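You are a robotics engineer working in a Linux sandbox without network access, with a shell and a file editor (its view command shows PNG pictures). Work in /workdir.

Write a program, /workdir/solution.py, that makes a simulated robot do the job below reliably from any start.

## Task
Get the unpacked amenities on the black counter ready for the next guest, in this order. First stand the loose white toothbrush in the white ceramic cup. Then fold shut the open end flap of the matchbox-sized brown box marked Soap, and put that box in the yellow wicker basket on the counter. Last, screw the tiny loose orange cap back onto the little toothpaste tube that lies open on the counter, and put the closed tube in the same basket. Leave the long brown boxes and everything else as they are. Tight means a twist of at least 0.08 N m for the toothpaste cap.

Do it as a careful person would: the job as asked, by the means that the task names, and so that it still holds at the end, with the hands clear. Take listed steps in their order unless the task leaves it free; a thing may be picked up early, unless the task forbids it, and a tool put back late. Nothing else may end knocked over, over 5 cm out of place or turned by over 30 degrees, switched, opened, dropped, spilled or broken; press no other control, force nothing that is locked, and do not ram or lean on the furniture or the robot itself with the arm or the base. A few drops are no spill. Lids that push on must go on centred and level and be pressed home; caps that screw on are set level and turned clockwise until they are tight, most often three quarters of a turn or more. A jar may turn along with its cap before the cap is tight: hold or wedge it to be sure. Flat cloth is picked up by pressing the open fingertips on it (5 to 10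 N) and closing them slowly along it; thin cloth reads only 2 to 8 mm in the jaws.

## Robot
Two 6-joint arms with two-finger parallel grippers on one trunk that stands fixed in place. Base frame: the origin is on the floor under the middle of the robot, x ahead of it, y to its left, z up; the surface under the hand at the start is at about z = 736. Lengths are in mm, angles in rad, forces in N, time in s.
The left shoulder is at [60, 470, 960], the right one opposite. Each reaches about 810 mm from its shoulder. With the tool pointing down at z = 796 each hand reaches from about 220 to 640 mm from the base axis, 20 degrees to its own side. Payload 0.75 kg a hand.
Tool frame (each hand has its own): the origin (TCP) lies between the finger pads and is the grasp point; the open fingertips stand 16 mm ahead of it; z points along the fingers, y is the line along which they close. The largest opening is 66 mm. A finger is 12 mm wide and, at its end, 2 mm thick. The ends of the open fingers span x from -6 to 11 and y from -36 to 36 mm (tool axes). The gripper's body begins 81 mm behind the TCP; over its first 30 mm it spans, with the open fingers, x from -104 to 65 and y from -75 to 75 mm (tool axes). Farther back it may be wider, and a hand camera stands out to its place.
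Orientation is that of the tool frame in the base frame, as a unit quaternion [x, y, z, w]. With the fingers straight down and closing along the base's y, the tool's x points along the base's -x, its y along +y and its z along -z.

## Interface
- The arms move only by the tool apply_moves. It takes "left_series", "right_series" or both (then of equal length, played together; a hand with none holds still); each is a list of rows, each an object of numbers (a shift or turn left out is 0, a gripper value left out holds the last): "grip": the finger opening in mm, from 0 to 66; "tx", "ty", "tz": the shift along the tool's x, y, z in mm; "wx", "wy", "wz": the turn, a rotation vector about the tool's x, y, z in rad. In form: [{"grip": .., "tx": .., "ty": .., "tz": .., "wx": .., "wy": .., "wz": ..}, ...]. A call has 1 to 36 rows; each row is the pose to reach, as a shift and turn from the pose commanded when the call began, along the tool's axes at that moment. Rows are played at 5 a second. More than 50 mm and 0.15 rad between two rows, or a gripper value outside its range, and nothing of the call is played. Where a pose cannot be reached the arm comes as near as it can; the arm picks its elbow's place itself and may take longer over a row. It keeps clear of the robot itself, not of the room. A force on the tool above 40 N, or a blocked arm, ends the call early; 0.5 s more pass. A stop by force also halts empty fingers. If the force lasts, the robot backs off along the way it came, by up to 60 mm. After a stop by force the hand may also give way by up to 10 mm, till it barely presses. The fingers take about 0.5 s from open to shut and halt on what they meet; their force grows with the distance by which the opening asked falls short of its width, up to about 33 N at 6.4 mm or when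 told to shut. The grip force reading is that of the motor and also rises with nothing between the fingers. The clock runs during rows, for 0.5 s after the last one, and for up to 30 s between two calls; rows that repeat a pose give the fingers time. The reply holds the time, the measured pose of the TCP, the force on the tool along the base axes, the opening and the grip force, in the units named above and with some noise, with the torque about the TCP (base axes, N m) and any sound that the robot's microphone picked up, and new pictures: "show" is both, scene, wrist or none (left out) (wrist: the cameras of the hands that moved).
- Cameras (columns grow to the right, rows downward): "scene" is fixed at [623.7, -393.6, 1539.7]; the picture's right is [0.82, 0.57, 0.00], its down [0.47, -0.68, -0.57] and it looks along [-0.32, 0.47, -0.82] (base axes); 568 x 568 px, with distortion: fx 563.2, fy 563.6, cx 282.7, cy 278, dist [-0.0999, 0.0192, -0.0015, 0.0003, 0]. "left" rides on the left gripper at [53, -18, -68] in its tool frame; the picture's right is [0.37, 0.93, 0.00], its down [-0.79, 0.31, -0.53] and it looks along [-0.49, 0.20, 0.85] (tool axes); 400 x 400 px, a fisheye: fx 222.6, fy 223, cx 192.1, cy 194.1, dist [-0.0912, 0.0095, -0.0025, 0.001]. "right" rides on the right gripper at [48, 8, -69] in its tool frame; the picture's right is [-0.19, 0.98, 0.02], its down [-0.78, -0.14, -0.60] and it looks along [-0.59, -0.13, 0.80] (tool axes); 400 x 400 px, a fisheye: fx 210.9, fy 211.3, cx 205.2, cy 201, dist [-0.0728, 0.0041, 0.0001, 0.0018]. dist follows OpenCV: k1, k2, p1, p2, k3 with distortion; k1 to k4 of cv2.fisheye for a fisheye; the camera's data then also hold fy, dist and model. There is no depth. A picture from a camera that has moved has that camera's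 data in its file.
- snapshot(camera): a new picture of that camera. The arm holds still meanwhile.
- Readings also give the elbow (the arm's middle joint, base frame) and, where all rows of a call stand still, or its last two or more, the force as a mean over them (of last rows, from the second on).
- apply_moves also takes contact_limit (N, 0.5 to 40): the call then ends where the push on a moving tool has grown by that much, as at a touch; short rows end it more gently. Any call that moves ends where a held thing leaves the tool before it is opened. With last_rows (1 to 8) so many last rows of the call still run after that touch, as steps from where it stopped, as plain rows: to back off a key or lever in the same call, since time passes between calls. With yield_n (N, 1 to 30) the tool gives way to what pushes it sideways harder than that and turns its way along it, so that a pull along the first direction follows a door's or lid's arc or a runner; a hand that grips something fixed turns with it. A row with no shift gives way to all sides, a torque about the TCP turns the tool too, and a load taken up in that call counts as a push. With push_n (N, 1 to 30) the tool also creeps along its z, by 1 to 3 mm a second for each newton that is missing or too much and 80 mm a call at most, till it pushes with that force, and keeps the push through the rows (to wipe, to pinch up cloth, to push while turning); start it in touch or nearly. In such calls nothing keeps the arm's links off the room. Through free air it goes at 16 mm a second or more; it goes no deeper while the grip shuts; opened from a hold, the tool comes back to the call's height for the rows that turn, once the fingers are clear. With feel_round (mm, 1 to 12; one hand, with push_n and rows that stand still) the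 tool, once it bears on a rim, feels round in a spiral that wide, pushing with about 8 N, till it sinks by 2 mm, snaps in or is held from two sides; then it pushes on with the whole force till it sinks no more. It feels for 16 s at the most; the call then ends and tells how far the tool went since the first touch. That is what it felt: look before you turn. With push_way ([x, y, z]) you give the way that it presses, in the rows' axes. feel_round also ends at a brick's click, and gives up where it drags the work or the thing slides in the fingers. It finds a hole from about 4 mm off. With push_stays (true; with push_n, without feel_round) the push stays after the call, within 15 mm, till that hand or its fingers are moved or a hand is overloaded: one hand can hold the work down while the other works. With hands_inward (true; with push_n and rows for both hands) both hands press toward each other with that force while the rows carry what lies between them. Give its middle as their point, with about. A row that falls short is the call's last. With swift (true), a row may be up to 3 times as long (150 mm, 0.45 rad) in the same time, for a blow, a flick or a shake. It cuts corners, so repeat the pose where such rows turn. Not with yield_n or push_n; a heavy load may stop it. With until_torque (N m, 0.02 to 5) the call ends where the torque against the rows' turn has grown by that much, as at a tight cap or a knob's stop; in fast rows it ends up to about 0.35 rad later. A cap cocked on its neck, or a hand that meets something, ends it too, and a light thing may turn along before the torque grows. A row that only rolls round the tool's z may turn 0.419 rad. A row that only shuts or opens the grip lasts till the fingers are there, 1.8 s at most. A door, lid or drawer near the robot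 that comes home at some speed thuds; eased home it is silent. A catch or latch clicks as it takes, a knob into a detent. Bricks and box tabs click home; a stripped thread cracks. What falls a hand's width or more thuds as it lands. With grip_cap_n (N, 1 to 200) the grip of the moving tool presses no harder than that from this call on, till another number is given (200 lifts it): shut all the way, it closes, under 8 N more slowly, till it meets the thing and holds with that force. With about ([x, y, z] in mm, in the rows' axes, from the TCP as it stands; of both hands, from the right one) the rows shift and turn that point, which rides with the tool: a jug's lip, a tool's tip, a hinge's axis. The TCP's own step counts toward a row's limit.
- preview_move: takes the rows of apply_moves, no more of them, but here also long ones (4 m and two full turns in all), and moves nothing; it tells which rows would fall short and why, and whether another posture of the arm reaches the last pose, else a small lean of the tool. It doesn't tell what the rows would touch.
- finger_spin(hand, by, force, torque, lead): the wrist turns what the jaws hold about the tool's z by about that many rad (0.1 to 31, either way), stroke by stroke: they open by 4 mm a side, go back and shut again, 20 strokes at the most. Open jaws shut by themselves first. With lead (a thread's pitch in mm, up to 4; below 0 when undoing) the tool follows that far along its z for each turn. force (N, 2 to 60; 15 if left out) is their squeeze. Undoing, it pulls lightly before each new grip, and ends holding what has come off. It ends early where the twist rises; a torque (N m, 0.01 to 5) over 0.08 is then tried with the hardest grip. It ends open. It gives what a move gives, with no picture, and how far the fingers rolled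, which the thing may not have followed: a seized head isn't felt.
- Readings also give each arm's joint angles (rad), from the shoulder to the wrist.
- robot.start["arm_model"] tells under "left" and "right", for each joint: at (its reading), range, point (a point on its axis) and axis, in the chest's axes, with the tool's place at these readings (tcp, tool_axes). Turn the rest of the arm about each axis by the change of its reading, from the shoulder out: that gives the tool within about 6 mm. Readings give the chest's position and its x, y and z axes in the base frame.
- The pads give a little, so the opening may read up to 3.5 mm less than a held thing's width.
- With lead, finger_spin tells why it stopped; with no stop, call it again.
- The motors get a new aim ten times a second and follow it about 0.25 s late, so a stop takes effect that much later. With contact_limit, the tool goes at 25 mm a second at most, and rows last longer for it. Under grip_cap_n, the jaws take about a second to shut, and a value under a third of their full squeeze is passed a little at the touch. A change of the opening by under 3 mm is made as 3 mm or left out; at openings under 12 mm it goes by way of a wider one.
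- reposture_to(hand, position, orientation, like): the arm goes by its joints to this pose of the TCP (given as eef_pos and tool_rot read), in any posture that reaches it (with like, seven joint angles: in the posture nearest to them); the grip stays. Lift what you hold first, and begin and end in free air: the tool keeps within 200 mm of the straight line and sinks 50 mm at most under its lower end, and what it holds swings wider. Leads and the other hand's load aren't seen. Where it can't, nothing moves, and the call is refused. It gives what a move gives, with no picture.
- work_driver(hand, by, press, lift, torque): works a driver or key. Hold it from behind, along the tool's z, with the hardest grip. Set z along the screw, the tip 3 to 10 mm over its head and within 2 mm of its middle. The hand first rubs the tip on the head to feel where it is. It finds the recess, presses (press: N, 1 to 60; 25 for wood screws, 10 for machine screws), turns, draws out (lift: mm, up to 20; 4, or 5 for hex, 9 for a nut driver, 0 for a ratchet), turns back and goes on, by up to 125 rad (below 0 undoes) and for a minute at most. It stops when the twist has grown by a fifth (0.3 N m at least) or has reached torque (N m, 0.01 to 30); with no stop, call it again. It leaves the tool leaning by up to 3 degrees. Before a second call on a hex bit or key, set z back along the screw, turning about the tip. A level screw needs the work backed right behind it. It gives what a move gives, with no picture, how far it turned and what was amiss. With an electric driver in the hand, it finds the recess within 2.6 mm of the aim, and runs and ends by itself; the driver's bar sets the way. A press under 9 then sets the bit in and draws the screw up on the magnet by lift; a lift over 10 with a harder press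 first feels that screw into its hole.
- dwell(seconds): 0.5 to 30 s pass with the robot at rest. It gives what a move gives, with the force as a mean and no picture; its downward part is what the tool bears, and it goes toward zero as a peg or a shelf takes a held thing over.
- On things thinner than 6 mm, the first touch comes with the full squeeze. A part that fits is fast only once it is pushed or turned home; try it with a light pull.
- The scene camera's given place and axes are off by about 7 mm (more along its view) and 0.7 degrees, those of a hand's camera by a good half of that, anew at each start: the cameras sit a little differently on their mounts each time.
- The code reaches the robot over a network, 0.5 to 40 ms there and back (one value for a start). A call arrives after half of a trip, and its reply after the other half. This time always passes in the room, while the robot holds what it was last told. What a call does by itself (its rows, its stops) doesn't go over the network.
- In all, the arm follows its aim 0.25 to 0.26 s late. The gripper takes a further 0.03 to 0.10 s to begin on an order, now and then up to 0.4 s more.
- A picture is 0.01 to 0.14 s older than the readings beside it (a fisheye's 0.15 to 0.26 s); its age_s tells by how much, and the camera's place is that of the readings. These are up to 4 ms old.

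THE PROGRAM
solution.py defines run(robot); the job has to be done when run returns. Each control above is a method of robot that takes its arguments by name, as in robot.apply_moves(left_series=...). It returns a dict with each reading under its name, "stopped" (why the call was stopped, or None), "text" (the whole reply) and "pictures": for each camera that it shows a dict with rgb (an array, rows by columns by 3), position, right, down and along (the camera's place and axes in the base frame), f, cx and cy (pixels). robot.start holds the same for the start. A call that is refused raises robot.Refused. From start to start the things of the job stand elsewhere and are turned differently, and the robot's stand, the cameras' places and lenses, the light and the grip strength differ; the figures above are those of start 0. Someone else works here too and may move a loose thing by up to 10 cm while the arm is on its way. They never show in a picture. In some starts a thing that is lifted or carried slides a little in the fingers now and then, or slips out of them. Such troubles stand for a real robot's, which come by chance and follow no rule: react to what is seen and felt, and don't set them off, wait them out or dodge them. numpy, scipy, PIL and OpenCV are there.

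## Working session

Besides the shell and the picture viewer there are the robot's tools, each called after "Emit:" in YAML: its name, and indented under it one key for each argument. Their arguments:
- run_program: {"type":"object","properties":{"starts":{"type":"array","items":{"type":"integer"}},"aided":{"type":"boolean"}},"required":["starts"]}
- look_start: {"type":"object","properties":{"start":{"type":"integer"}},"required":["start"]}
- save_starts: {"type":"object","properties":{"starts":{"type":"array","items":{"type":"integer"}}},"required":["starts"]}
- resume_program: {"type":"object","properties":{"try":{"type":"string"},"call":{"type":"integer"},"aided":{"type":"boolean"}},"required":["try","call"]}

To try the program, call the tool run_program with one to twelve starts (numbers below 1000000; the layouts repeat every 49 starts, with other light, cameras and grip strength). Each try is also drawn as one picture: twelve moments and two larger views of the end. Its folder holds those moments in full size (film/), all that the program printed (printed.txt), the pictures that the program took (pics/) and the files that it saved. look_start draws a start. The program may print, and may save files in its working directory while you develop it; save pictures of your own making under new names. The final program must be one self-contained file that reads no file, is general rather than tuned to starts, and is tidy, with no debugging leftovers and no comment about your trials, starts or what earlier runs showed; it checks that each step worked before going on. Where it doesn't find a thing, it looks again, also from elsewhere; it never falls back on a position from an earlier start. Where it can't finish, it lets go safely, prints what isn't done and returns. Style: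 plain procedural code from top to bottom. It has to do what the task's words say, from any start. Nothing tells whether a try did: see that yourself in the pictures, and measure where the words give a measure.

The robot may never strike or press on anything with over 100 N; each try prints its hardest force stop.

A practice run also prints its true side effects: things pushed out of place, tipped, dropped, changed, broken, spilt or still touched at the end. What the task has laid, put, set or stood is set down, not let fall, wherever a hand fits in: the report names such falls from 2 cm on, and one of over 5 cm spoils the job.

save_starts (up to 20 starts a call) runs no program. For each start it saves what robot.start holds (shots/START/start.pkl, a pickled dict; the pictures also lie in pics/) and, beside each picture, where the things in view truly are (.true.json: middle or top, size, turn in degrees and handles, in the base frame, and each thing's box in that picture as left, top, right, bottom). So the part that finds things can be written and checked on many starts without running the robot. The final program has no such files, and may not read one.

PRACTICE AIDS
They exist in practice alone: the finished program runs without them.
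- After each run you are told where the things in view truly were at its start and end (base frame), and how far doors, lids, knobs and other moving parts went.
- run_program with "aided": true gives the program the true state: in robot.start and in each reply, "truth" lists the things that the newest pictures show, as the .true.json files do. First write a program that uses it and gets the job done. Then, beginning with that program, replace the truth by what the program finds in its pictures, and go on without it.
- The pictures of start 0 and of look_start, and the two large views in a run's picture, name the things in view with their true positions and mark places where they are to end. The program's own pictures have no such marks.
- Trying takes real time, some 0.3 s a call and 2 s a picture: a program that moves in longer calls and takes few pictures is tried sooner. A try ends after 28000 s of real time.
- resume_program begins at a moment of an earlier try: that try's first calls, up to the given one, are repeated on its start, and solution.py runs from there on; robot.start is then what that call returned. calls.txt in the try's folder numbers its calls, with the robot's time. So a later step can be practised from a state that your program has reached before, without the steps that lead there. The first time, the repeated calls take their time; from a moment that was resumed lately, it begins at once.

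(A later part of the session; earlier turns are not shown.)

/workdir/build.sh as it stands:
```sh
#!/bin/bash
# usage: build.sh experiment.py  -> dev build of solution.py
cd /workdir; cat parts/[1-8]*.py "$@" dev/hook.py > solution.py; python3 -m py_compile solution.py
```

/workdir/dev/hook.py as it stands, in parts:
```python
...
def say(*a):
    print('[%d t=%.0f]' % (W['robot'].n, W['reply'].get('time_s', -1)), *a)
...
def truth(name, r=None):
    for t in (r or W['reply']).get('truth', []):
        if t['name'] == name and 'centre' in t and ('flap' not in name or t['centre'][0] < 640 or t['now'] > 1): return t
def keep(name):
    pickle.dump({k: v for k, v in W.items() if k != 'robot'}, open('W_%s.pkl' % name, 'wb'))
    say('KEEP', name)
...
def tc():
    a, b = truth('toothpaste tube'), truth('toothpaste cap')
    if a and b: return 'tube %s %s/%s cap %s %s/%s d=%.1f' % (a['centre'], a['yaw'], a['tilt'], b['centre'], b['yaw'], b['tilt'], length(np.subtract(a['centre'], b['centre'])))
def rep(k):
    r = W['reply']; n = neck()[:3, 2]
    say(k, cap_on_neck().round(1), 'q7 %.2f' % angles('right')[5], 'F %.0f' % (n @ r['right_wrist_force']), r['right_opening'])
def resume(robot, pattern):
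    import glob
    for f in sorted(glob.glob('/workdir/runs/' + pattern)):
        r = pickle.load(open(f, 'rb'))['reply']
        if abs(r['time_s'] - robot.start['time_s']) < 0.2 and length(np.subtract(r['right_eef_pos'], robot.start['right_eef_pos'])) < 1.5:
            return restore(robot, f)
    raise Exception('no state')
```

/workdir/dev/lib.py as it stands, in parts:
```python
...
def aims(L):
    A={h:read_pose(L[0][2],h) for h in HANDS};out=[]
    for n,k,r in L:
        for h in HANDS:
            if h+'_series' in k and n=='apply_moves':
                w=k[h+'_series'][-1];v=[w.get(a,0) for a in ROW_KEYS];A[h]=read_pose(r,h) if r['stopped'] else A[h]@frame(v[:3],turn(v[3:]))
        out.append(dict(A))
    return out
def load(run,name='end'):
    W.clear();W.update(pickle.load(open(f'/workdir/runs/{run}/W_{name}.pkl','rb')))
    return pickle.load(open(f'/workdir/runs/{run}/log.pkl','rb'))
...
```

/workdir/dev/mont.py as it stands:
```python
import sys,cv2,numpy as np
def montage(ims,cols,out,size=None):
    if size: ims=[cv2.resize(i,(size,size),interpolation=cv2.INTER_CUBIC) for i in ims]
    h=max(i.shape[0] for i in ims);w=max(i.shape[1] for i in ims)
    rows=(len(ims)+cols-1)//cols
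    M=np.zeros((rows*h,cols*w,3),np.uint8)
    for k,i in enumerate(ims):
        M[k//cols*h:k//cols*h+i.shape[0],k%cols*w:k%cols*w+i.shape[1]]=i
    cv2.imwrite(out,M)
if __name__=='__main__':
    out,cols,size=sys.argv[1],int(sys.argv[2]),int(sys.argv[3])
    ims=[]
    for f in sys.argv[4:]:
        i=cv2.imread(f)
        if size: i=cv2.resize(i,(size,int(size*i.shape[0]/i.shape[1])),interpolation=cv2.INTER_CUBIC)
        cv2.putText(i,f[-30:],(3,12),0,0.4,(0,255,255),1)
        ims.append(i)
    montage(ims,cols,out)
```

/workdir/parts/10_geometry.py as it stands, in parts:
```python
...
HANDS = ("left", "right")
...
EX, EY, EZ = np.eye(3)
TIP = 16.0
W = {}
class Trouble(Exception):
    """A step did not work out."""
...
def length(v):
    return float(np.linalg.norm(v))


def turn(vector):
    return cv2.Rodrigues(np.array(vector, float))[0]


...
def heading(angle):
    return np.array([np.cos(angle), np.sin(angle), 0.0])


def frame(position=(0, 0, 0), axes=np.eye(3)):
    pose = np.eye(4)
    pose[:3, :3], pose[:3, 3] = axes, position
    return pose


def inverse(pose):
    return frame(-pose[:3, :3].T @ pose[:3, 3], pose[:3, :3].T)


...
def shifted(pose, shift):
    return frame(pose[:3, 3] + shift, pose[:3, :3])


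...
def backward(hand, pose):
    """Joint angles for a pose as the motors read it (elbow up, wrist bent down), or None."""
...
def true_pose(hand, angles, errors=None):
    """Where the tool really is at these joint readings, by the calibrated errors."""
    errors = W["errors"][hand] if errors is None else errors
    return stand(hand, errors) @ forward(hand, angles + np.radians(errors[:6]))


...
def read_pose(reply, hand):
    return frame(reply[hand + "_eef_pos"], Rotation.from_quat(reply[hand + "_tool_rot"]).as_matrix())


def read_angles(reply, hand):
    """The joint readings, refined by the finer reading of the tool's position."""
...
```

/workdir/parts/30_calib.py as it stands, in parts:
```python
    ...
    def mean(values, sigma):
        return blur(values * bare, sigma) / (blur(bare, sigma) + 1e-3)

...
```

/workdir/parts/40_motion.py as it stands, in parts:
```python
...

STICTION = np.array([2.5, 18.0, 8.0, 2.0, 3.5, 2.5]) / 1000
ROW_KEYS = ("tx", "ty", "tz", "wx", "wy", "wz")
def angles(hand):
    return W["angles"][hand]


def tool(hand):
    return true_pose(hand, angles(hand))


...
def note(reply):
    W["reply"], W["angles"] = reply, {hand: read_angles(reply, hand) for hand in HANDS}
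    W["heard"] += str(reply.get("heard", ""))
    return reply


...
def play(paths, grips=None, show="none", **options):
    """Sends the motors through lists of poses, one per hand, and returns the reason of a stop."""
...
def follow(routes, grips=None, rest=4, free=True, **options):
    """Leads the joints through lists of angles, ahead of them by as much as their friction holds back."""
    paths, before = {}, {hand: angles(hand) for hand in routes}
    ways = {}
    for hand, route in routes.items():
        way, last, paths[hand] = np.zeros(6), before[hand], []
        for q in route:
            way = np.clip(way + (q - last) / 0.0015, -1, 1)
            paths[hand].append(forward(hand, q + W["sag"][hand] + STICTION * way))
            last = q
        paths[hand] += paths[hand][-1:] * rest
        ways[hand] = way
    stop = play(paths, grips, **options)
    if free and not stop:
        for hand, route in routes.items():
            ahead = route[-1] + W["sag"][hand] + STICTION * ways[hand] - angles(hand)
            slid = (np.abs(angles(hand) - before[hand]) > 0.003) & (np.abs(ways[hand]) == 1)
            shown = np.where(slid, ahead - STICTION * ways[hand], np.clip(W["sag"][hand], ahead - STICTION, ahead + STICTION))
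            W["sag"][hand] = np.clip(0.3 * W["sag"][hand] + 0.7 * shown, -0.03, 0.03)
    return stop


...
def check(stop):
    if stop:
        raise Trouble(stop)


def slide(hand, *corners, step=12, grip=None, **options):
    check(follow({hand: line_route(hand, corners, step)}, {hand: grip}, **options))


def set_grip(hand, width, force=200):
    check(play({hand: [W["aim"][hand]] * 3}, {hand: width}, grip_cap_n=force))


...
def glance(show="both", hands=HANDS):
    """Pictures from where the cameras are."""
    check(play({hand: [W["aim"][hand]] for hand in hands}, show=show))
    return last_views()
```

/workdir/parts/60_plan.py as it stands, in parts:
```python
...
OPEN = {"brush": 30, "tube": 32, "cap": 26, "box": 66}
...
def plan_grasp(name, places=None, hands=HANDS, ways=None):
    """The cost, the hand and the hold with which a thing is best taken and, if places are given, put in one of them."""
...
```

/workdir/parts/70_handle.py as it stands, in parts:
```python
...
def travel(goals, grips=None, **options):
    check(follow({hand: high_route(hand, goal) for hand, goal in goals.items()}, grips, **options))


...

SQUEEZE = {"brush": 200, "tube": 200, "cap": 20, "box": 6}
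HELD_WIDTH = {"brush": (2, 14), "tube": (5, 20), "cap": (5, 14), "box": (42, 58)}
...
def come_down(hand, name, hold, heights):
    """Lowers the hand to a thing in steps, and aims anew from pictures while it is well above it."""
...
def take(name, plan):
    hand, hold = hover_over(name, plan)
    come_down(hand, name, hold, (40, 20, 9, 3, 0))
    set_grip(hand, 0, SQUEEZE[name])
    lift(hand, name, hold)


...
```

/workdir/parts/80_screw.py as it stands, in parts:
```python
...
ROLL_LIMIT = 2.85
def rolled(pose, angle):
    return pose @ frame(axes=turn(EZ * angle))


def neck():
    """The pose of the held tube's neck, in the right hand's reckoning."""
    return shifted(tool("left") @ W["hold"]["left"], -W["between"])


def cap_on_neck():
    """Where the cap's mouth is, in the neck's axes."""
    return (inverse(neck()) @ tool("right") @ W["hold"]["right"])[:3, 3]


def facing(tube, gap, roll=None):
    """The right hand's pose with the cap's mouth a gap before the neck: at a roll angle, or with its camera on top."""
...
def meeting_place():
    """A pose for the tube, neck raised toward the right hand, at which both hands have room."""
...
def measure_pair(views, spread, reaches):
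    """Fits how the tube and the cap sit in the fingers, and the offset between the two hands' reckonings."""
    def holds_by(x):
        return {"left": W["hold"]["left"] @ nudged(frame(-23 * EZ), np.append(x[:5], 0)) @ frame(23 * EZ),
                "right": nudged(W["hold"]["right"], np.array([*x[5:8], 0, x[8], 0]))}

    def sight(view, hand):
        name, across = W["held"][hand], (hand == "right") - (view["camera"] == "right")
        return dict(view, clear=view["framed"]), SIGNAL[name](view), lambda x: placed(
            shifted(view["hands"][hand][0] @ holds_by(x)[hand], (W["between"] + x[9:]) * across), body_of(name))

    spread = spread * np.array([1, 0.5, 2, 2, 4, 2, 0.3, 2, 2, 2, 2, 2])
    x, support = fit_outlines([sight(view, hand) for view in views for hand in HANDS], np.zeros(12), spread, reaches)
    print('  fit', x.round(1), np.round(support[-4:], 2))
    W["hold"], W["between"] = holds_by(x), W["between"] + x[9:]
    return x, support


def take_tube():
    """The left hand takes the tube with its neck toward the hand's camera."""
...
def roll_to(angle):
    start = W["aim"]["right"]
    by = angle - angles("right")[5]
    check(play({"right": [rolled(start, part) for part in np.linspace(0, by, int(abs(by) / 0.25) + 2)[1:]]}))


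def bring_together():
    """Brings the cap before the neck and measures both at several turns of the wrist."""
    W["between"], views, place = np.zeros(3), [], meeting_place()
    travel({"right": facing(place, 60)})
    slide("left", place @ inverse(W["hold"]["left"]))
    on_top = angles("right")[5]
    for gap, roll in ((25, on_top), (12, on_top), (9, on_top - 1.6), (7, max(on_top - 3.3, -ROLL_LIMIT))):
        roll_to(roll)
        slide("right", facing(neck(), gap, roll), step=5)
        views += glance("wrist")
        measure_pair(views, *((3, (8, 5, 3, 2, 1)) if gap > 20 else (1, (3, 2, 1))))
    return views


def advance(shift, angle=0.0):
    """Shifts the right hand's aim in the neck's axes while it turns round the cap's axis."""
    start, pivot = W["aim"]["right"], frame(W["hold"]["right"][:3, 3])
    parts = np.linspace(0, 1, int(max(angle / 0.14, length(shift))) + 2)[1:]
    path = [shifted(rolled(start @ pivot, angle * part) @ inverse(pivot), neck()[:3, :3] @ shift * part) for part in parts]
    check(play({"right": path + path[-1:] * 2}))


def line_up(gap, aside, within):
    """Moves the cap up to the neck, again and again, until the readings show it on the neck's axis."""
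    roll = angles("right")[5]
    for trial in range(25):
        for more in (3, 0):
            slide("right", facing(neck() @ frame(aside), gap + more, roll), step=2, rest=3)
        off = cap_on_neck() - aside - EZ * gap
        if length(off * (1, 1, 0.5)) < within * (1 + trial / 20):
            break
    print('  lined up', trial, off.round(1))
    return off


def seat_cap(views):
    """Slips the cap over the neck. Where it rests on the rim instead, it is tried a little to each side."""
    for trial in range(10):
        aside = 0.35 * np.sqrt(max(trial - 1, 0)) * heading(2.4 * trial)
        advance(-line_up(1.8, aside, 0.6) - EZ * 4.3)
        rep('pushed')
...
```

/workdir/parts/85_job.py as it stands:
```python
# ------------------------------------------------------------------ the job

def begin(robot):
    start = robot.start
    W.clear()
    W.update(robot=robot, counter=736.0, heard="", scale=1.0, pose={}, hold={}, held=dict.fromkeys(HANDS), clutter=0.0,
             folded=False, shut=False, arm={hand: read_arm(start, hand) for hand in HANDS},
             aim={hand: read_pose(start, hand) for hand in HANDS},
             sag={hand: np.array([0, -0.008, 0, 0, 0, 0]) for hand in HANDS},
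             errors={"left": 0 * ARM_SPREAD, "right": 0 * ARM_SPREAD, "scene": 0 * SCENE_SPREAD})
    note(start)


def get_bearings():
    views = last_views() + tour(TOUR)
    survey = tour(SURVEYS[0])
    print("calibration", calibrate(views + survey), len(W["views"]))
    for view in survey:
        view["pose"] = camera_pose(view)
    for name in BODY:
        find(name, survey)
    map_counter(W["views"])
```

```bash
cd /workdir && cat > exp/e23.py <<'E'
def run(robot):
    resume(robot, '028*/W_near.pkl')
    for gap in (4, 1.5):
        slide('right', facing(neck(), gap), step=3); rep(gap)
    rest = neck()
    def st(k):
        rep(k); print('   left pushed', (inverse(rest) @ neck())[:3, 3], tc())
    r = note(robot.apply_moves(right_series=[{}] * 10, push_n=2, show='wrist')); print(r['text'][:300]); st('push2')
    r = note(robot.apply_moves(right_series=[{}] * 10, push_n=3, feel_round=4, show='wrist')); print(r['text'][:400]); st('feel')
    r = note(robot.apply_moves(right_series=[{}], left_series=[{}], show='wrist')); st('look')
E
./build.sh exp/e23.py
```

```text
(no output)
```

Emit:
resume_program:
  try: "028_start14"
  call: 95
  aided: true

```text
start 14: the program ran to its end; ended at 244 s after 5 calls; force stops 0; side effects: toothpaste is still touched; toothpaste/cap is still touched; picture: runs/031_start14/film.png
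truly, at the start (base frame, mm): toothbrush middle [460.0, -163.0, 747.0], turned -168.0 degrees; toothbrush cup top [608.0, -247.0, 747.0], turned -102.0 degrees; right end flap middle [377.0, 63.0, 763.0], turned to 136.3 degrees (shut 0.0, open 165.0); soap box middle [371.0, 95.0, 749.0], turned -79.0 degrees; counter basket middle [599.0, 33.0, 776.0], turned -7.0 degrees; toothpaste tube middle [387.0, -97.0, 748.0], turned 2.0 degrees; soap bar middle [371.0, 95.0, 748.0], turned -79.0 degrees; toothpaste cap middle [353.0, -115.0, 747.0], turned -87.0 degrees; shampoo bottle cap middle [631.0, 187.0, 809.0], turned -123.0 degrees; small shampoo bottle middle [631.0, 187.0, 777.0], turned -123.0 degrees; body wash bottle cap middle [636.0, 252.0, 809.0], turned -103.0 degrees; small body wash bottle middle [636.0, 252.0, 777.0], turned -103.0 degrees; lotion bottle cap middle [635.0, 327.0, 809.0], turned -84.0 degrees; small lotion bottle middle [635.0, 327.0, 777.0], turned -84.0 degrees; toothbrush cup middle [608.0, -247.0, 791.0], turned -102.0 degrees
truly, at the end (base frame, mm): toothbrush middle [624.0, -250.0, 827.0], turned -11.0 degrees; toothbrush cup top [608.0, -247.0, 747.0], turned -102.0 degrees; right end flap middle [559.0, 19.0, 755.0], turned to -0.0 degrees (shut 0.0, open 165.0); soap box middle [571.0, 41.0, 756.0], turned -120.0 degrees; counter basket middle [599.0, 33.0, 776.0], turned -7.0 degrees; toothpaste tube middle [353.0, 59.0, 837.0], turned 1.0 degrees; toothpaste cap middle [350.0, 26.0, 858.0], turned 157.0 degrees; left end flap middle [584.0, 63.0, 755.0], turned to -0.0 degrees (shut 0.0, open 165.0); shampoo bottle cap middle [631.0, 187.0, 809.0], turned -123.0 degrees; small shampoo bottle middle [631.0, 187.0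, 777.0], turned -123.0 degrees; body wash bottle cap middle [636.0, 252.0, 809.0], turned -103.0 degrees; small body wash bottle middle [636.0, 252.0, 777.0], turned -103.0 degrees; toothbrush cup middle [608.0, -247.0, 791.0], turned -102.0 degrees; lotion bottle cap middle [635.0, 327.0, 809.0], turned -84.0 degrees; small lotion bottle middle [635.0, 327.0, 777.0], turned -84.0 degrees; left end flap middle [690.0, -167.0, 746.0], turned to -0.0 degrees (shut 0.0, open 165.0)
truly, parts that move: right end flap turns from 0 (shut) to 165 (open) degrees: 136.3 at the start, -0 to 136.3 on the way, -0 at the end; right end flap turns from 0 (shut) to 165 (open) degrees: -0 at the start, -0 to -0 on the way, -0 at the end; right end flap turns from 0 (shut) to 165 (open) degrees: -0 at the start, -0 to -0 on the way, -0 at the end; middle drawer slides from 0 (shut) to 380 (open) mm: 0 at the start, 0 to 0 on the way, 0 at the end; left end flap turns from 0 (shut) to 165 (open) degrees: -0 at the start, -0 to -0 on the way, -0 at the end; left end flap turns from 0 (shut) to 165 (open) degrees: -0 at the start, -0 to -0 on the way, -0 at the end
```

```bash
cd /workdir && grep -av '^$' runs/031*/printed.txt | cut -c1-500
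```

```text
[1 t=230] 4 [0.  1.7 4.1] q7 0.84 F -2 10.9
[2 t=232] 1.5 [-0.7 -2.5  2. ] q7 0.85 F 12 10.9
time_s: 234.3
left_eef_pos: [361.4, 63.1, 853.9]
left_tool_rot: [0.607, -0.567, 0.401, 0.386]
left_wrist_force: [-8.6, 10.0, 4.3]
left_mean force: [-8.47, 9.58, 4.78]
left_wrist_torque: [-0.26, 0.0, -0.25]
left_opening: 12.3
left_grasp_force: 33.2
left_joint angles: [0.651, 0.552, 0.0, 2.033, 1.983,
[3 t=234] push2 [-1.6 -1.7  1. ] q7 0.85 F 16 10.9
   left pushed [ 1.56  0.55 -1.36] tube [350.0, 56.0, 842.0] 0.0/62 cap [347.0, 22.0, 862.0] 159.0/62 d=39.6
  [4] {'stopped': 'stopped in row 10 (right hand): it sank and bears again, or is held from two sides; the commanded pose is now the measured one', 'the right tool went since the first touch': [2.9, 4.6, -4.0], 'stopped in row 10 (right hand)': 'it sank and bears again, or is held from two sides; the commanded pose is now the measured one'}
time_s: 243.7
left_eef_pos: [364.5, 67.0, 849.0]
left_tool_rot: [0.615, -0.564, 0.397, 0.383]
left_wrist_force: [-0.2, 0.3, 0.7]
left_mean force: [-6.6, 11.13, 2.71]
left_wrist_torque: [0.11, -0.06, 0.16]
left_opening: 12.3
left_grasp_force: 32.8
left_joint angles: [0.642, 0.559, 0.0, 2.033, 1.979, 0.871, 0.572]
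left_elbow: [228.0, 344.2, 1183.1]
right_eef_pos: [355.3, 10.9, 867.8]
right_tool_rot:
[4 t=244] feel [-3.1 -2.4  1. ] q7 0.83 F -2 10.9
   left pushed [ 4.47  3.96 -7.22] tube [353.0, 59.0, 837.0] 1.0/63 cap [350.0, 26.0, 858.0] 157.0/59 d=39.2
[5 t=244] look [-3.2 -2.4  1. ] q7 0.83 F -2 10.9
   left pushed [ 4.47  3.96 -7.22] tube [353.0, 59.0, 837.0] 1.0/63 cap [350.0, 26.0, 858.0] 157.0/59 d=39.2
[5 t=244] KEEP end
```

```bash
cd /workdir && grep -av '^$' runs/030*/printed.txt | cut -c1-200
```

```text
start [-1.5  0.6 24.7] [ 1. 11. -3.  7.  1. -6.] [-2.  2.  3.] [0.18, 0.03, 0.28]
dwell [-1.5  0.6 24.7] [ 1. 11. -3.  7.  1. -6.] [-2.  2.  3.] [0.23, 0.06, 0.3]
dwell [-1.5  0.6 24.7] [ 1. 11. -3.  7.  1. -6.] [-2.  2.  3.] [0.18, 0.06, 0.28]
dwell [-1.5  0.6 24.7] [ 1. 11. -3.  7.  1. -6.] [-2.  2.  3.] [0.17, 0.04, 0.33]
still [-1.5  0.6 24.7] [ 1. 11. -3.  7.  1. -6.] [-2.  2.  3.] [0.2, 0.08, 0.28]
still [-1.5  0.6 24.7] [ 1. 11. -3.  7.  1. -6.] [-2.  2.  3.] [0.2, 0.05, 0.28]
still [-1.5  0.6 24.7] [ 1. 11. -3.  7.  1. -6.] [-2.  2.  3.] [0.2, 0.08, 0.28]
tiny [-1.5  0.6 24.7] [ 1. 11. -3.  7.  1. -6.] [-2.  2.  3.] [0.19, 0.05, 0.28]
tiny [-1.5  0.6 24.7] [ 1. 11. -3.  7.  1. -6.] [-2.  2.  3.] [0.17, 0.03, 0.29]
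tiny [-1.5  0.6 24.7] [ 1. 11. -3.  7.  1. -6.] [-2.  2.  3.] [0.2, 0.04, 0.29]
tiny [-1.4  0.6 24.7] [ 1. 11. -3.  7.  1. -6.] [-2.  2.  3.] [0.16, 0.03, 0.28]
tiny [-1.4  0.6 24.7] [ 1. 11. -3.  7.  1. -6.] [-2.  2.  3.] [0.18, 0.01, 0.3]
tiny [-1.4  0.6 24.7] [ 1. 11. -3.  7.  1. -6.] [-2.  2.  3.] [0.15, 0.06, 0.3]
one [-0.2  0.4 23.4] [ 2.  9. -4.  4.  0. -4.] [-1.  1.  2.] [0.18, 0.07, 0.32]
one [-0.6  0.  23.1] [ 2. 12. -7.  5.  0. -4.] [-1.  1.  2.] [0.18, 0.01, 0.3]
one [-1.  -0.3 22.3] [ 1. 14. -8.  5.  2. -4.] [-1.  1.  2.] [0.17, 0.04, 0.3]
one [-1.7 -0.  21.1] [ 0. 13. -5.  6.  2. -4.] [-2.  1.  6.] [0.23, 0.05, 0.26]
one [-1.5 -0.2 20.2] [ 0. 14. -7.  6.  2. -4.] [-1. -1.  4.] [0.16, 0.03, 0.32]
one [-1.6 -0.3 19.4] [-0. 15. -7.  7.  4. -4.] [-1.  0.  7.] [0.18, 0.0, 0.28]
one [-1.8  0.  17.5] [-1. 13. -4.  6.  5. -4.] [-2.  1.  6.] [0.18, -0.02, 0.3]
one [-2.1 -0.  17.1] [-0. 15. -6.  7.  4. -4.] [-2.  1.  6.] [0.21, 0.02, 0.31]
six [-1.1  0.2 16. ] [ 1. 13. -7.  3.  3. -4.] [-4.  0.  2.] [0.2, 0.02, 0.27]
six [-1.  -0.2 14.2] [-2. 11. -6.  0.  5. -4.] [-3. -1.  2.] [0.16, 0.07, 0.33]
six [-0.3 -0.3 13.3] [-1. 11. -7.  0.  4. -1.] [-3. -1.  2.] [0.13, 0.03, 0.26]
six [-0.  -0.5 11.5] [-2.  8. -5. -3.  4. -1.] [-2.  1. -0.] [0.18, 0.07, 0.26]
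six [-0.1 -0.5 11.4] [-1. 11. -8. -2.  3. -1.] [-2.  1. -0.] [0.16, 0.06, 0.3]
six [-0.9  0.2 10.3] [-0. 10. -6. -0.  2. -1.] [-2.  2.  3.] [0.27, 0.06, 0.24]
[0.794, 0.56, 0.0, 1.864, 1.927, 0.691, -2.361]
[28 t=638] KEEP end
```

```bash
cd /workdir && cat > dev/t6.py <<'E'
exec(open('/workdir/dev/lib.py').read())
ims=[]
for run in sys.argv[1:]:
    L=load(run);A=aims(L)
    for h in HANDS:
        Q=np.array([read_angles(r,h) for _,_,r in L]);U=np.array([backward(h,a[h]) for a in A])
        # direction at the end of each call from the last distinct rows
        rows=[]
        for i in range(1,len(L)):
            k=L[i][1]
            if h+'_series' not in k: continue
            P=[backward(h,A[i-1][h]@frame([w.get(a,0) for a in ROW_KEYS[:3]],turn([w.get(a,0) for a in ROW_KEYS[3:]]))) for w in k[h+'_series']]
            P=np.array([U[i-1]]+P);D=np.diff(P,axis=0);D=D[np.abs(D).max(1)>1e-4]
            if not len(D) or len(k[h+'_series'])-len(D)<3: continue
            way=np.where((np.abs(Q[i]-Q[i-1])>0.004)&(np.sign(D[-1])==np.sign(Q[i]-Q[i-1])),np.sign(D[-1]),np.nan)
            rows.append(np.r_[i,way,(U[i]-Q[i])*1000])
        R=np.array(rows);w=R[:,1:7];a=R[:,7:]
        p=np.array([np.median(a[w[:,j]==1,j]) for j in range(6)]);m=np.array([np.median(a[w[:,j]==-1,j]) for j in range(6)])
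        res=a-(p+m)/2-w*(p-m)/2
        ac=[np.nanmean(res[1:,j]*res[:-1,j])/np.nanmean(res[:,j]**2) for j in range(6)]
        print(run,h[0],'stic',((p-m)/2).round(1),'sag',((p+m)/2).round(1),'sd',np.nanstd(res,0).round(1),'ac',np.round(ac,1))
E
python3 dev/t6.py 028_start3 028_start4 028_start6 028_start14
```

```text
028_start3 l stic [ 3.8 20.4  4.8  1.7  4.2  3.3] sag [-1.  -8.2  4.4  1.1 -3.8 -0.6] sd [2.4 6.6 5.  5.5 4.1 5.3] ac [ 0.1  0.1  0.2  0.2  0.  -0.1]
028_start3 r stic [ 2.1 18.   6.5  1.   3.8  0.9] sag [ 0.4 -7.1  1.5 -1.6 -1.8  1.6] sd [2.7 4.4 3.2 5.3 4.3 5. ] ac [ 0.1 -0.2  0.2  0.5  0.2 -0. ]
028_start4 l stic [ 2.  18.   5.   1.5  2.7  1. ] sag [ 0.6 -8.4  2.8 -0.  -3.3 -2.1] sd [1.6 5.2 3.7 6.3 3.9 5.6] ac [-0.5  0.2  0.5  0.6  0.2  0.4]
028_start4 r stic [ 2.8 15.8  6.   3.1  3.8  4.3] sag [ 0.4 -6.   0.9 -2.4 -2.7  2.2] sd [1.6 4.5 3.  6.3 5.8 6.1] ac [-0.2  0.2  0.5  0.2  0.5  0.2]
028_start6 l stic [ 2.1 16.9  5.8  1.4  3.5  2.9] sag [ 0.9 -5.7  0.7 -2.5 -1.5  0.4] sd [1.5 4.6 3.1 3.9 3.2 4.2] ac [ 0.1 -0.1  0.3  0.2 -0.  -0.1]
028_start6 r stic [ 1.8 18.6  7.6  1.9  4.7  1.8] sag [ 0.1 -5.8 -1.1 -4.8  0.7  1.3] sd [2.7 4.5 3.  5.6 3.9 5.4] ac [0.1 0.2 0.3 0.4 0.3 0.2]
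028_start14 l stic [ 1.8 15.4  8.3  1.1  4.   2.4] sag [ 2.1 -4.5  1.5 -5.3 -2.1  1.4] sd [2.  6.2 5.5 6.8 4.9 6.8] ac [0.2 0.  0.3 0.6 0.3 0.5]
028_start14 r stic [ 1.9 18.9  5.3  2.8  2.2  1.8] sag [-0.  -6.6  0.7 -1.5 -0.9 -0. ] sd [2.1 5.7 5.4 7.2 4.4 6.6] ac [0.1 0.3 0.7 0.6 0.2 0.2]
```

```bash
cd /workdir && cat >> dev/t6.py <<'E'
        S=np.array([2.2,18,6,1.8,3.6,2.3]);G=np.array([0.3,-6.5,1.2,-1,-1.5,0])
        res=a-G-w*S;ok=np.isfinite(res[:,:5]).all(1)
        C=np.array([jac(h,Q[int(i)])@np.nan_to_num(r) for i,r in zip(R[ok,0],res[ok])]);ims.append(C)
        print('     cart',ok.sum(),C.mean(0).round(1),C.std(0).round(1))
C=np.concatenate(ims);print(np.percentile(np.linalg.norm(C[:,:3],axis=1),[10,25,50,75,90]),np.percentile(np.linalg.norm(C[:,3:],axis=1),[10,25,50,75,90,100]))
E
python3 dev/t6.py 028_start3 028_start4 028_start6 028_start14 | grep -v stic
```

```text
     cart 22 [ 0.1  0.8 -1.2  2.   2.3  1.2] [1.4 1.9 3.5 7.5 6.4 3.1]
     cart 17 [ 0.5  0.   0.8 -0.3 -1.5 -0.2] [0.8 1.  2.2 6.  6.8 2.4]
     cart 21 [ 0.3 -0.   0.3  0.2 -0.2 -0. ] [0.6 0.6 1.8 6.  4.3 2.5]
     cart 20 [ 0.4  0.5  0.7  0.9 -1.5  0.8] [1.  1.  2.1 6.7 5.6 2.9]
     cart 23 [ 0.4 -0.1  0.   1.8 -1.   0.3] [0.7 0.6 1.6 4.  4.  2.8]
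     cart 20 [ 0.9  0.   0.3 -4.4 -2.3  0.3] [0.6 0.7 1.7 5.9 4.6 2.4]
     cart 22 [ 0.4 -0.2 -0.8  5.3 -0.7 -0.9] [1.3 0.8 2.5 6.9 5.5 2.9]
     cart 18 [ 0.7  0.2  0.1 -1.1 -1.1  0.4] [0.8 1.  1.6 4.5 5.5 3.1]
[0.74 1.15 1.69 2.96 4.07] [ 2.95  4.17  6.58 10.01 13.44 34.88]
```

```bash
cd /workdir && python3 - <<'E'
import re
p='parts/40_motion.py';s=open(p).read()
s=s.replace("np.array([2.5, 18.0, 8.0, 2.0, 3.5, 2.5])","np.array([2.2, 17.5, 6.0, 1.8, 3.6, 2.3])")
s=s.replace('0.3 * W["sag"][hand] + 0.7 * shown','0.7 * W["sag"][hand] + 0.3 * shown')
s=s.replace('''def set_grip(''','''def creep(hand, miss, way, step=1.5, press=2.0):
    """Goes on along a way in small steps, steered by the readings, until a miss is made up or something bars the way."""
    expected = miss() @ way
    while 0.3 < miss() @ way < expected + press:
        ahead = np.clip(miss() @ way, 0.6, step)
        aside = miss() - way * (miss() @ way)
        check(play({hand: [shifted(W["aim"][hand], way * ahead + 0.7 * aside / max(1, length(aside) / 2))] * 2}))
        expected -= ahead
        print('      creep', (miss() @ tool(hand)[:3, :3]).round(1))


def set_grip(''')
open(p,'w').write(s)
p='parts/85_job.py';s=open(p).read()
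s=s.replace("np.array([0, -0.008, 0, 0, 0, 0])","np.array([0, -6.5, 1.2, 0, -1.5, 0]) / 1000").replace('folded=False,','between=np.zeros(3), folded=False,')
open(p,'w').write(s)
E
cat > exp/e24.py <<'E'
def run(robot):
    resume(robot, '028*/W_near.pkl')
    W['sag'] = {hand: np.array([0, -6.5, 1.2, 0, -1.5, 0]) / 1000 for hand in HANDS}
    set_grip('right', 0, 200); print(W['hold']['right'][:3, 3])
    roll = angles('right')[5]
    for aside in ((0, 0), (0, 0), (1, 0), (-1, 0), (0, 1), (0, -1), (0, 0)):
        aside = np.append(aside, 0.0)
        slide('right', facing(neck(), 12, roll), step=3, free=False)
        slide('right', facing(neck() @ frame(aside), 6, roll), step=3); rest = neck()
        creep('right', lambda: neck()[:3, :3] @ (aside - 2.5 * EZ - cap_on_neck()), -neck()[:3, 2], 1.0)
        rep(aside); glance('wrist'); print('   left pushed', (inverse(rest) @ neck())[:3, 3], tc())
E
./build.sh exp/e24.py
```

```text
(no output)
```

Emit:
resume_program:
  try: "028_start14"
  call: 95
  aided: true

```text
start 14: the program ran to its end; ended at 310 s after 75 calls; force stops 0; side effects: toothpaste is still touched; toothpaste/cap is still touched; picture: runs/032_start14/film.png
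truly, at the start (base frame, mm): toothbrush middle [460.0, -163.0, 747.0], turned -168.0 degrees; toothbrush cup top [608.0, -247.0, 747.0], turned -102.0 degrees; right end flap middle [377.0, 63.0, 763.0], turned to 136.3 degrees (shut 0.0, open 165.0); soap box middle [371.0, 95.0, 749.0], turned -79.0 degrees; counter basket middle [599.0, 33.0, 776.0], turned -7.0 degrees; toothpaste tube middle [387.0, -97.0, 748.0], turned 2.0 degrees; soap bar middle [371.0, 95.0, 748.0], turned -79.0 degrees; toothpaste cap middle [353.0, -115.0, 747.0], turned -87.0 degrees; shampoo bottle cap middle [631.0, 187.0, 809.0], turned -123.0 degrees; small shampoo bottle middle [631.0, 187.0, 777.0], turned -123.0 degrees; body wash bottle cap middle [636.0, 252.0, 809.0], turned -103.0 degrees; small body wash bottle middle [636.0, 252.0, 777.0], turned -103.0 degrees; lotion bottle cap middle [635.0, 327.0, 809.0], turned -84.0 degrees; small lotion bottle middle [635.0, 327.0, 777.0], turned -84.0 degrees; toothbrush cup middle [608.0, -247.0, 791.0], turned -102.0 degrees
truly, at the end (base frame, mm): toothbrush middle [624.0, -250.0, 827.0], turned -11.0 degrees; toothbrush cup top [608.0, -247.0, 747.0], turned -102.0 degrees; right end flap middle [559.0, 19.0, 755.0], turned to -0.0 degrees (shut 0.0, open 165.0); soap box middle [571.0, 41.0, 756.0], turned -120.0 degrees; counter basket middle [599.0, 33.0, 776.0], turned -7.0 degrees; toothpaste tube middle [352.0, 56.0, 842.0], turned 0.0 degrees; toothpaste cap middle [351.0, 21.0, 859.0], turned 159.0 degrees; left end flap middle [584.0, 63.0, 755.0], turned to -0.0 degrees (shut 0.0, open 165.0); shampoo bottle cap middle [631.0, 187.0, 809.0], turned -123.0 degrees; small shampoo bottle middle [631.0, 187.0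, 777.0], turned -123.0 degrees; body wash bottle cap middle [636.0, 252.0, 809.0], turned -103.0 degrees; small body wash bottle middle [636.0, 252.0, 777.0], turned -103.0 degrees; toothbrush cup middle [608.0, -247.0, 791.0], turned -102.0 degrees; lotion bottle cap middle [635.0, 327.0, 809.0], turned -84.0 degrees; small lotion bottle middle [635.0, 327.0, 777.0], turned -84.0 degrees; left end flap middle [690.0, -167.0, 746.0], turned to -0.0 degrees (shut 0.0, open 165.0)
truly, parts that move: right end flap turns from 0 (shut) to 165 (open) degrees: 136.3 at the start, -0 to 136.3 on the way, -0 at the end; left end flap turns from 0 (shut) to 165 (open) degrees: -0 at the start, -0 to -0 on the way, -0 at the end; left end flap turns from 0 (shut) to 165 (open) degrees: -0 at the start, -0 to -0 on the way, -0 at the end
```

```bash
cd /workdir && cat > dev/o2.sh <<'E'
#!/bin/bash
cd /workdir; n=${1:-$(ls runs | tail -1 | cut -c1-3)}
for d in runs/${n}*; do echo "== $d"; grep -av '^$' $d/printed.txt | grep -av KEEP | python3 -c "
import sys,re
o=''
for l in sys.stdin:
    l=re.sub(r'\[ +','[',re.sub(r' +',' ',l.rstrip()))
    if l.startswith(' creep'): o+=l[6:]
    else:
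        if o: print(o); o=''
        print(l[:240])
"; done
E
chmod +x dev/o2.sh; dev/o2.sh
```

```text
== runs/032_start14
[-1.71 0.18 21.27]
 [0.1 0.6 6.6] [-0.9 0.1 6.5] [-0.6 -0.3 5.9] [-0.2 -0.9 5.5]
[7 t=237] [0. 0. 0.] [-0.2 0.9 3. ] q7 0.81 F 6 10.7
 left pushed [0.02 0.01 -0. ] tube [349.0, 55.0, 844.0] 0.0/62 cap [349.0, 19.0, 864.0] 160.0/62 d=41.2
 [0.3 -0.2 8.6] [0.1 0.2 7.6] [-0.2 -0.2 7.3] [0.4 0.9 6. ] [0.3 0.4 5.3] [0.2 -0.4 3.5] [-0.2 -0.5 2.6] [0.3 -0.4 1.1] [0.3 -0.4 1.1] [0.5 -0.2 1. ]
[20 t=251] [0. 0. 0.] [0.5 0.2 -1.5] q7 0.83 F 15 10.7
 left pushed [0.81 0.42 -0.53] tube [350.0, 55.0, 843.0] 0.0/62 cap [349.0, 23.0, 860.0] 160.0/61 d=36.2
 [0.8 -0.2 6.4] [-0.4 -1.3 5.6] [-0.7 -1. 4.9] [-1. -0.9 4.9] [-0.9 -0.5 4.9] [-0.7 -0.4 4.8]
[29 t=261] [1. 0. 0.] [0.3 0.3 2.3] q7 0.80 F 10 10.6
 left pushed [0.05 1.16 -0.59] tube [349.0, 53.0, 843.0] 0.0/62 cap [349.0, 18.0, 861.0] 159.0/62 d=39.4
 [-0.8 -0.7 8.2] [-2.1 0.1 7.1] [-0.3 0.8 5.8] [2.2 1.3 4.8] [2. 0.8 4.7] [0.4 0.4 4.3] [-0.2 0.2 3.7] [0.2 0.1 2.3] [-0.1 0.1 2.1]
[41 t=274] [-1. 0. 0.] [-1.1 -0.1 -0.4] q7 0.82 F 15 10.6
 left pushed [-0.62 1.37 -0.8 ] tube [351.0, 54.0, 843.0] -1.0/62 cap [350.0, 22.0, 861.0] 160.0/61 d=36.7
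 [-0.5 -0.3 8. ] [-0.5 0.3 6.7] [0.2 0. 6. ] [0.3 -0.1 5.7] [0.6 -0.8 4.7] [0.6 -0.5 4.8] [0.4 -0.3 4.9]
[51 t=285] [0. 1. 0.] [0.4 1.3 2.4] q7 0.82 F 13 10.6
 left pushed [-0.67 1.69 -1.12] tube [350.0, 54.0, 843.0] -1.0/62 cap [351.0, 19.0, 861.0] 159.0/62 d=39.4
 [-0.5 0.1 7.9] [-1.4 0.5 7.1] [0.5 0.5 5.7] [-0.4 -0.7 4.6] [-0.5 -0.7 4. ] [-0.8 -0.6 3.8] [-0.7 -1. 2.5] [-0.8 -1. 2.3] [-1. -1. 2.2]
[63 t=298] [0. -1. 0.] [-1. -0.1 -0.3] q7 0.80 F 15 10.6
 left pushed [1.29 0.08 -1.23] tube [350.0, 54.0, 842.0] -1.0/62 cap [350.0, 22.0, 859.0] 160.0/62 d=36.2
 [-0.4 0.6 8. ] [1.5 0.2 6.5] [0.2 -0.4 5.6] [-0. 0.5 4.5] [-0.2 0.4 4.6] [0. 0.8 5. ] [-0.1 0.8 4.7] [-0.1 0.8 4.6]
[74 t=310] [0. 0. 0.] [-0.1 -0.9 2.1] q7 0.81 F 17 10.6
 left pushed [-0.68 3.96 -3.12] tube [352.0, 56.0, 842.0] 0.0/62 cap [351.0, 21.0, 859.0] 159.0/62 d=38.9
```

```bash
cd /workdir && cat > /tmp/t.py <<'E'
exec(open('/workdir/dev/lib.py').read())
for run in sys.argv[1:]:
    L=load(run)
    for h in HANDS:
        Q=np.array([read_angles(r,h) for _,_,r in L]);d=np.r_[0,np.diff(Q[:,5])]
        a=np.array([read_pose(r,h)[:3,2]@r[h+'_wrist_torque'] for _,_,r in L]);b=np.array([true_pose(h,q)[:3,2]@r[h+'_wrist_torque'] for q,(_,_,r) in zip(Q,L)])
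        print(run,h,*['%s %.2f+-%.3f max %.2f|'%(n,x[m].mean(),x[m].std(),np.abs(x[m]).max()) for n,x in (('read',a),('true',b)) for m in (d>.02,d<-.02)])
E
python3 /tmp/t.py 028_start3 028_start4 028_start6 028_start14; python3 - <<'E'
import pickle
L=pickle.load(open('/workdir/runs/032_start14/log.pkl','rb'))
print([k for k in L[-1][2] if k.startswith('right')])
E
```

```text
028_start3 left read -0.02+-0.050 max 0.10| read -0.00+-0.039 max 0.11| true -0.02+-0.052 max 0.10| true -0.00+-0.040 max 0.11|
028_start3 right read -0.02+-0.069 max 0.15| read -0.01+-0.054 max 0.09| true -0.01+-0.077 max 0.14| true -0.03+-0.054 max 0.12|
028_start4 left read 0.02+-0.064 max 0.12| read 0.01+-0.062 max 0.13| true 0.04+-0.061 max 0.13| true 0.01+-0.070 max 0.12|
028_start4 right read -0.01+-0.075 max 0.13| read 0.01+-0.064 max 0.15| true -0.01+-0.076 max 0.13| true 0.01+-0.065 max 0.15|
028_start6 left read -0.02+-0.074 max 0.13| read 0.03+-0.065 max 0.13| true -0.02+-0.075 max 0.14| true 0.02+-0.063 max 0.12|
028_start6 right read -0.05+-0.071 max 0.16| read 0.00+-0.061 max 0.14| true -0.05+-0.077 max 0.17| true -0.00+-0.061 max 0.13|
028_start14 left read 0.01+-0.071 max 0.14| read 0.01+-0.062 max 0.13| true 0.01+-0.069 max 0.14| true 0.01+-0.061 max 0.12|
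028_start14 right read -0.03+-0.081 max 0.13| read 0.02+-0.077 max 0.12| true -0.03+-0.082 max 0.14| true 0.02+-0.076 max 0.13|
['right_eef_pos', 'right_tool_rot', 'right_wrist_force', 'right_mean force', 'right_wrist_torque', 'right_opening', 'right_grasp_force', 'right_joint angles', 'right_elbow', "right joints allow a turn about the tool's z of"]
```

```bash
cd /workdir && cat > /tmp/t.py <<'E'
exec(open('/workdir/dev/lib.py').read())
for runs in (['028_start14','029_start14','030_start14','031_start14','032_start14'],['028_start3'],['028_start6']):
  for h in ['right']:
    q=[];T=[]
    for run in runs:
        L=load(run)
        q+=[r[h+'_joint angles'][6] for _,_,r in L];T+=[read_pose(r,h)[:3,2]@r[h+'_wrist_torque'] for _,_,r in L]
    q=np.array(q);T=np.array(T);best=[]
    for k in np.arange(0.5,200,0.05):
        A=np.c_[np.sin(k*q),np.cos(k*q),1+0*q];c=np.linalg.lstsq(A,T,rcond=None)[0];best.append(((T-A@c).std(),k,np.hypot(*c[:2])))
    print(runs[0],len(q),T.std().round(3),np.round(sorted(best)[:3],3).tolist())
L=load('032_start14');print([(r['right_joint angles'][6],round(read_pose(r,'right')[:3,2]@r['right_wrist_torque'],2)) for _,_,r in L[:40]])
E
python3 /tmp/t.py | sed 's/np.float64//g'
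```

```text
028_start14 496 0.068 [[0.065, 36.25, 0.026], [0.065, 36.2, 0.026], [0.065, 36.3, 0.027]]
028_start3 122 0.052 [[0.05, 120.75, 0.032], [0.05, 120.7, 0.032], [0.05, 120.8, 0.032]]
028_start6 120 0.059 [[0.054, 76.15, 0.041], [0.054, 76.2, 0.041], [0.054, 76.1, 0.041]]
[(0.805, (0.07)), (0.806, (0.05)), (0.824, (0.05)), (0.827, (0.05)), (0.831, (0.05)), (0.834, (0.05)), (0.82, (-0.09)), (0.81, (-0.1)), (0.81, (-0.07)), (0.817, (0.07)), (0.817, (-0.08)), (0.822, (0.05)), (0.822, (-0.09)), (0.822, (0.01)), (0.822, (-0.08)), (0.822, (-0.02)), (0.824, (-0.06)), (0.826, (-0.03)), (0.826, (-0.09)), (0.826, (-0.12)), (0.826, (-0.1)), (0.826, (-0.05)), (0.813, (-0.02)), (0.806, (-0.07)), (0.806, (-0.1)), (0.808, (-0.01)), (0.808, (-0.09)), (0.805, (-0.02)), (0.801, (-0.07)), (0.799, (-0.1)), (0.799, (-0.07)), (0.819, (0.08)), (0.817, (-0.02)), (0.817, (-0.1)), (0.808, (-0.02)), (0.805, (-0.07)), (0.803, (-0.02)), (0.803, (-0.07)), (0.812, (0.05)), (0.815, (0.05))]
```

```bash
cd /workdir && python3 - <<'E'
p='parts/80_screw.py';s=open(p).read()
s=s.replace('''    W["hold"], W["between"] = holds_by(x), W["between"] + x[9:]
''','''    W["hold"], W["between"] = holds_by(x * (np.arange(12) != 8)), W["between"] + x[9:]
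''')
i=s.index('def bring_together')
s=s[:i]+'''def bring_together():
    """Brings the cap before the neck and measures both at several turns of the wrist."""
    W["between"], views, place = np.zeros(3), [], meeting_place()
    travel({"right": facing(place, 60)})
    slide("left", place @ inverse(W["hold"]["left"]))
    on_top = angles("right")[5]
    for gap, roll in ((25, 0), (12, -0.7), (10, 0.7), (10, 0)):
        slide("right", facing(neck(), gap, on_top + roll), step=5)
        views += glance("wrist")
        measure_pair(views, *((3, (8, 5, 3, 2, 1)) if gap > 20 else (1, (3, 2, 1))))


def seat_cap():
    """Slips the cap over the neck. Where it rests on the rim instead, it is tried a little to each side."""
    roll = angles("right")[5]
    for trial in range(14):
        aside = np.sqrt(trial) * heading(2.4 * trial) * (0.55, 0.25, 0)
        slide("right", facing(neck() @ frame(aside), 6, roll), step=3)
        creep("right", lambda: neck()[:3, :3] @ (aside + 3.5 * EZ - cap_on_neck()), -neck()[:3, 2], 1.0, 6.0)
        creep("right", lambda: neck()[:3, :3] @ (aside - 3.5 * EZ - cap_on_neck()), -neck()[:3, 2], 1.0)
        rep('pushed %s' % aside.round(1))
        measure_pair(glance("wrist"), 0.3, (2, 1))
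        rep('seen')
        if cap_on_neck()[2] < -1 and length(cap_on_neck()[:2]) < 2:
            return
        slide("right", facing(neck(), 11, roll), step=3, free=False)
        measure_pair(glance("wrist"), 0.3, (3, 2, 1))
    raise Trouble("the cap does not go on the neck")


def advance(shift, angle=0.0):
    """Shifts the right hand's aim in the neck's axes while it turns round the cap's axis."""
    start, pivot = W["aim"]["right"], frame(W["hold"]["right"][:3, 3])
    parts = np.linspace(0, 1, int(max(angle / 0.14, length(shift))) + 2)[1:]
    path = [shifted(rolled(start @ pivot, angle * part) @ inverse(pivot), neck()[:3, :3] @ shift * part) for part in parts]
    check(play({"right": path + path[-1:] * 2}))


def twist():
    """The right wrist's torque about its axis, as a mean of several readings."""
    readings = []
    for _ in range(3):
        readings.append(read_pose(W["reply"], "right")[:3, 2] @ W["reply"]["right_wrist_torque"])
        note(W["robot"].dwell(seconds=0.5))
    return np.mean(readings)


def stroke(rest):
    """Turns the cap as far as the wrist goes, easing off where that pushes the tube aside. Tells whether it is tight."""
    while angles("right")[5] < ROLL_LIMIT - 0.1:
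        angle = min(0.97, ROLL_LIMIT - angles("right")[5])
        pushed = (inverse(rest) @ neck())[:3, 3]
        advance(-0.5 * pushed - EZ * 0.4 * angle, angle)
        T = twist()
        rep('turn %s T %.2f' % ((inverse(rest) @ neck())[:3, 3].round(1), T))
        if T > 0.17:
            return True
    return False


def regrip():
    set_grip("right", OPEN["cap"])
    measure_pair(glance("wrist"), 0.5, (2, 1)); rep('open')
    depth = cap_on_neck()[2]
    W["hold"]["right"] = frame((1.5, 0, TIP + 1.8), W["hold"]["right"][:3, :3])
    slide("right", facing(neck(), depth + 14, angles("right")[5]), step=4)
    roll_to(-ROLL_LIMIT)
    slide("right", facing(neck(), depth + 6, angles("right")[5]), step=4)
    creep("right", lambda: neck()[:3, :3] @ (depth * EZ - cap_on_neck()), -neck()[:3, 2], press=4)
    set_grip("right", 0)


'''
open(p,'w').write(s)
p='parts/70_handle.py';s=open(p).read()
s=s.replace('"cap": 20, "box"','"cap": 200, "box"')
s=s.replace('''    come_down(hand, name, hold, (40, 20, 9, 3, 0))
''','''    come_down(hand, name, hold, (40, 20, 8))
    creep(hand, lambda: (W["pose"][name] @ inverse(hold) - tool(hand))[:3, 3], -EZ, 1.5, 3.0)
''')
open(p,'w').write(s)
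p='dev/hook.py';s=open(p).read()
i=s.index('def rep(k)');j=s.index('def resume')
s=s[:i]+'''def rep(k):
    r = W['reply']; n = neck()[:3, 2]
    a, b = truth('toothpaste tube'), truth('toothpaste cap')
    say(k, cap_on_neck().round(1), 'q%.1f' % angles('right')[5], 'F%.0f' % (n @ r['right_wrist_force']), r['right_opening'], *['d=%.1f %d/%d' % (length(np.subtract(a['centre'], b['centre'])) - a['size'][2] / 2 - b['size'][2] / 2, a['tilt'], b['tilt'])] if a and b and r['pictures'] else [])
'''+s[j:]
open(p,'w').write(s)
E
cat > exp/e25.py <<'E'
def run(robot):
    begin(robot); get_bearings(); keep('cal')
    take_tube()
    travel({'left': shifted(meeting_place() @ inverse(W['hold']['left']), EY * 140)})
    take('cap', lambda: plan_grasp('cap', None, ['right'])); keep('held'); print(W['hold']['right'][:3, 3])
    bring_together(); rest = neck(); print(W['hold']['right'][:3, 3], W['scale']); keep('near')
    seat_cap(); keep('seated')
    for k in range(4):
        if stroke(rest): break
        regrip(); rest = neck(); rep('shut')
    keep('tight')
    set_grip("right", OPEN["cap"])
    measure_pair(glance("wrist"), 0.5, (2, 1)); rep('seen')
    slide("right", facing(neck(), 14, angles("right")[5]), step=4)
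    roll_to(0.85); glance('wrist'); rep('away')
E
./build.sh exp/e25.py
```

```text
(no output)
```

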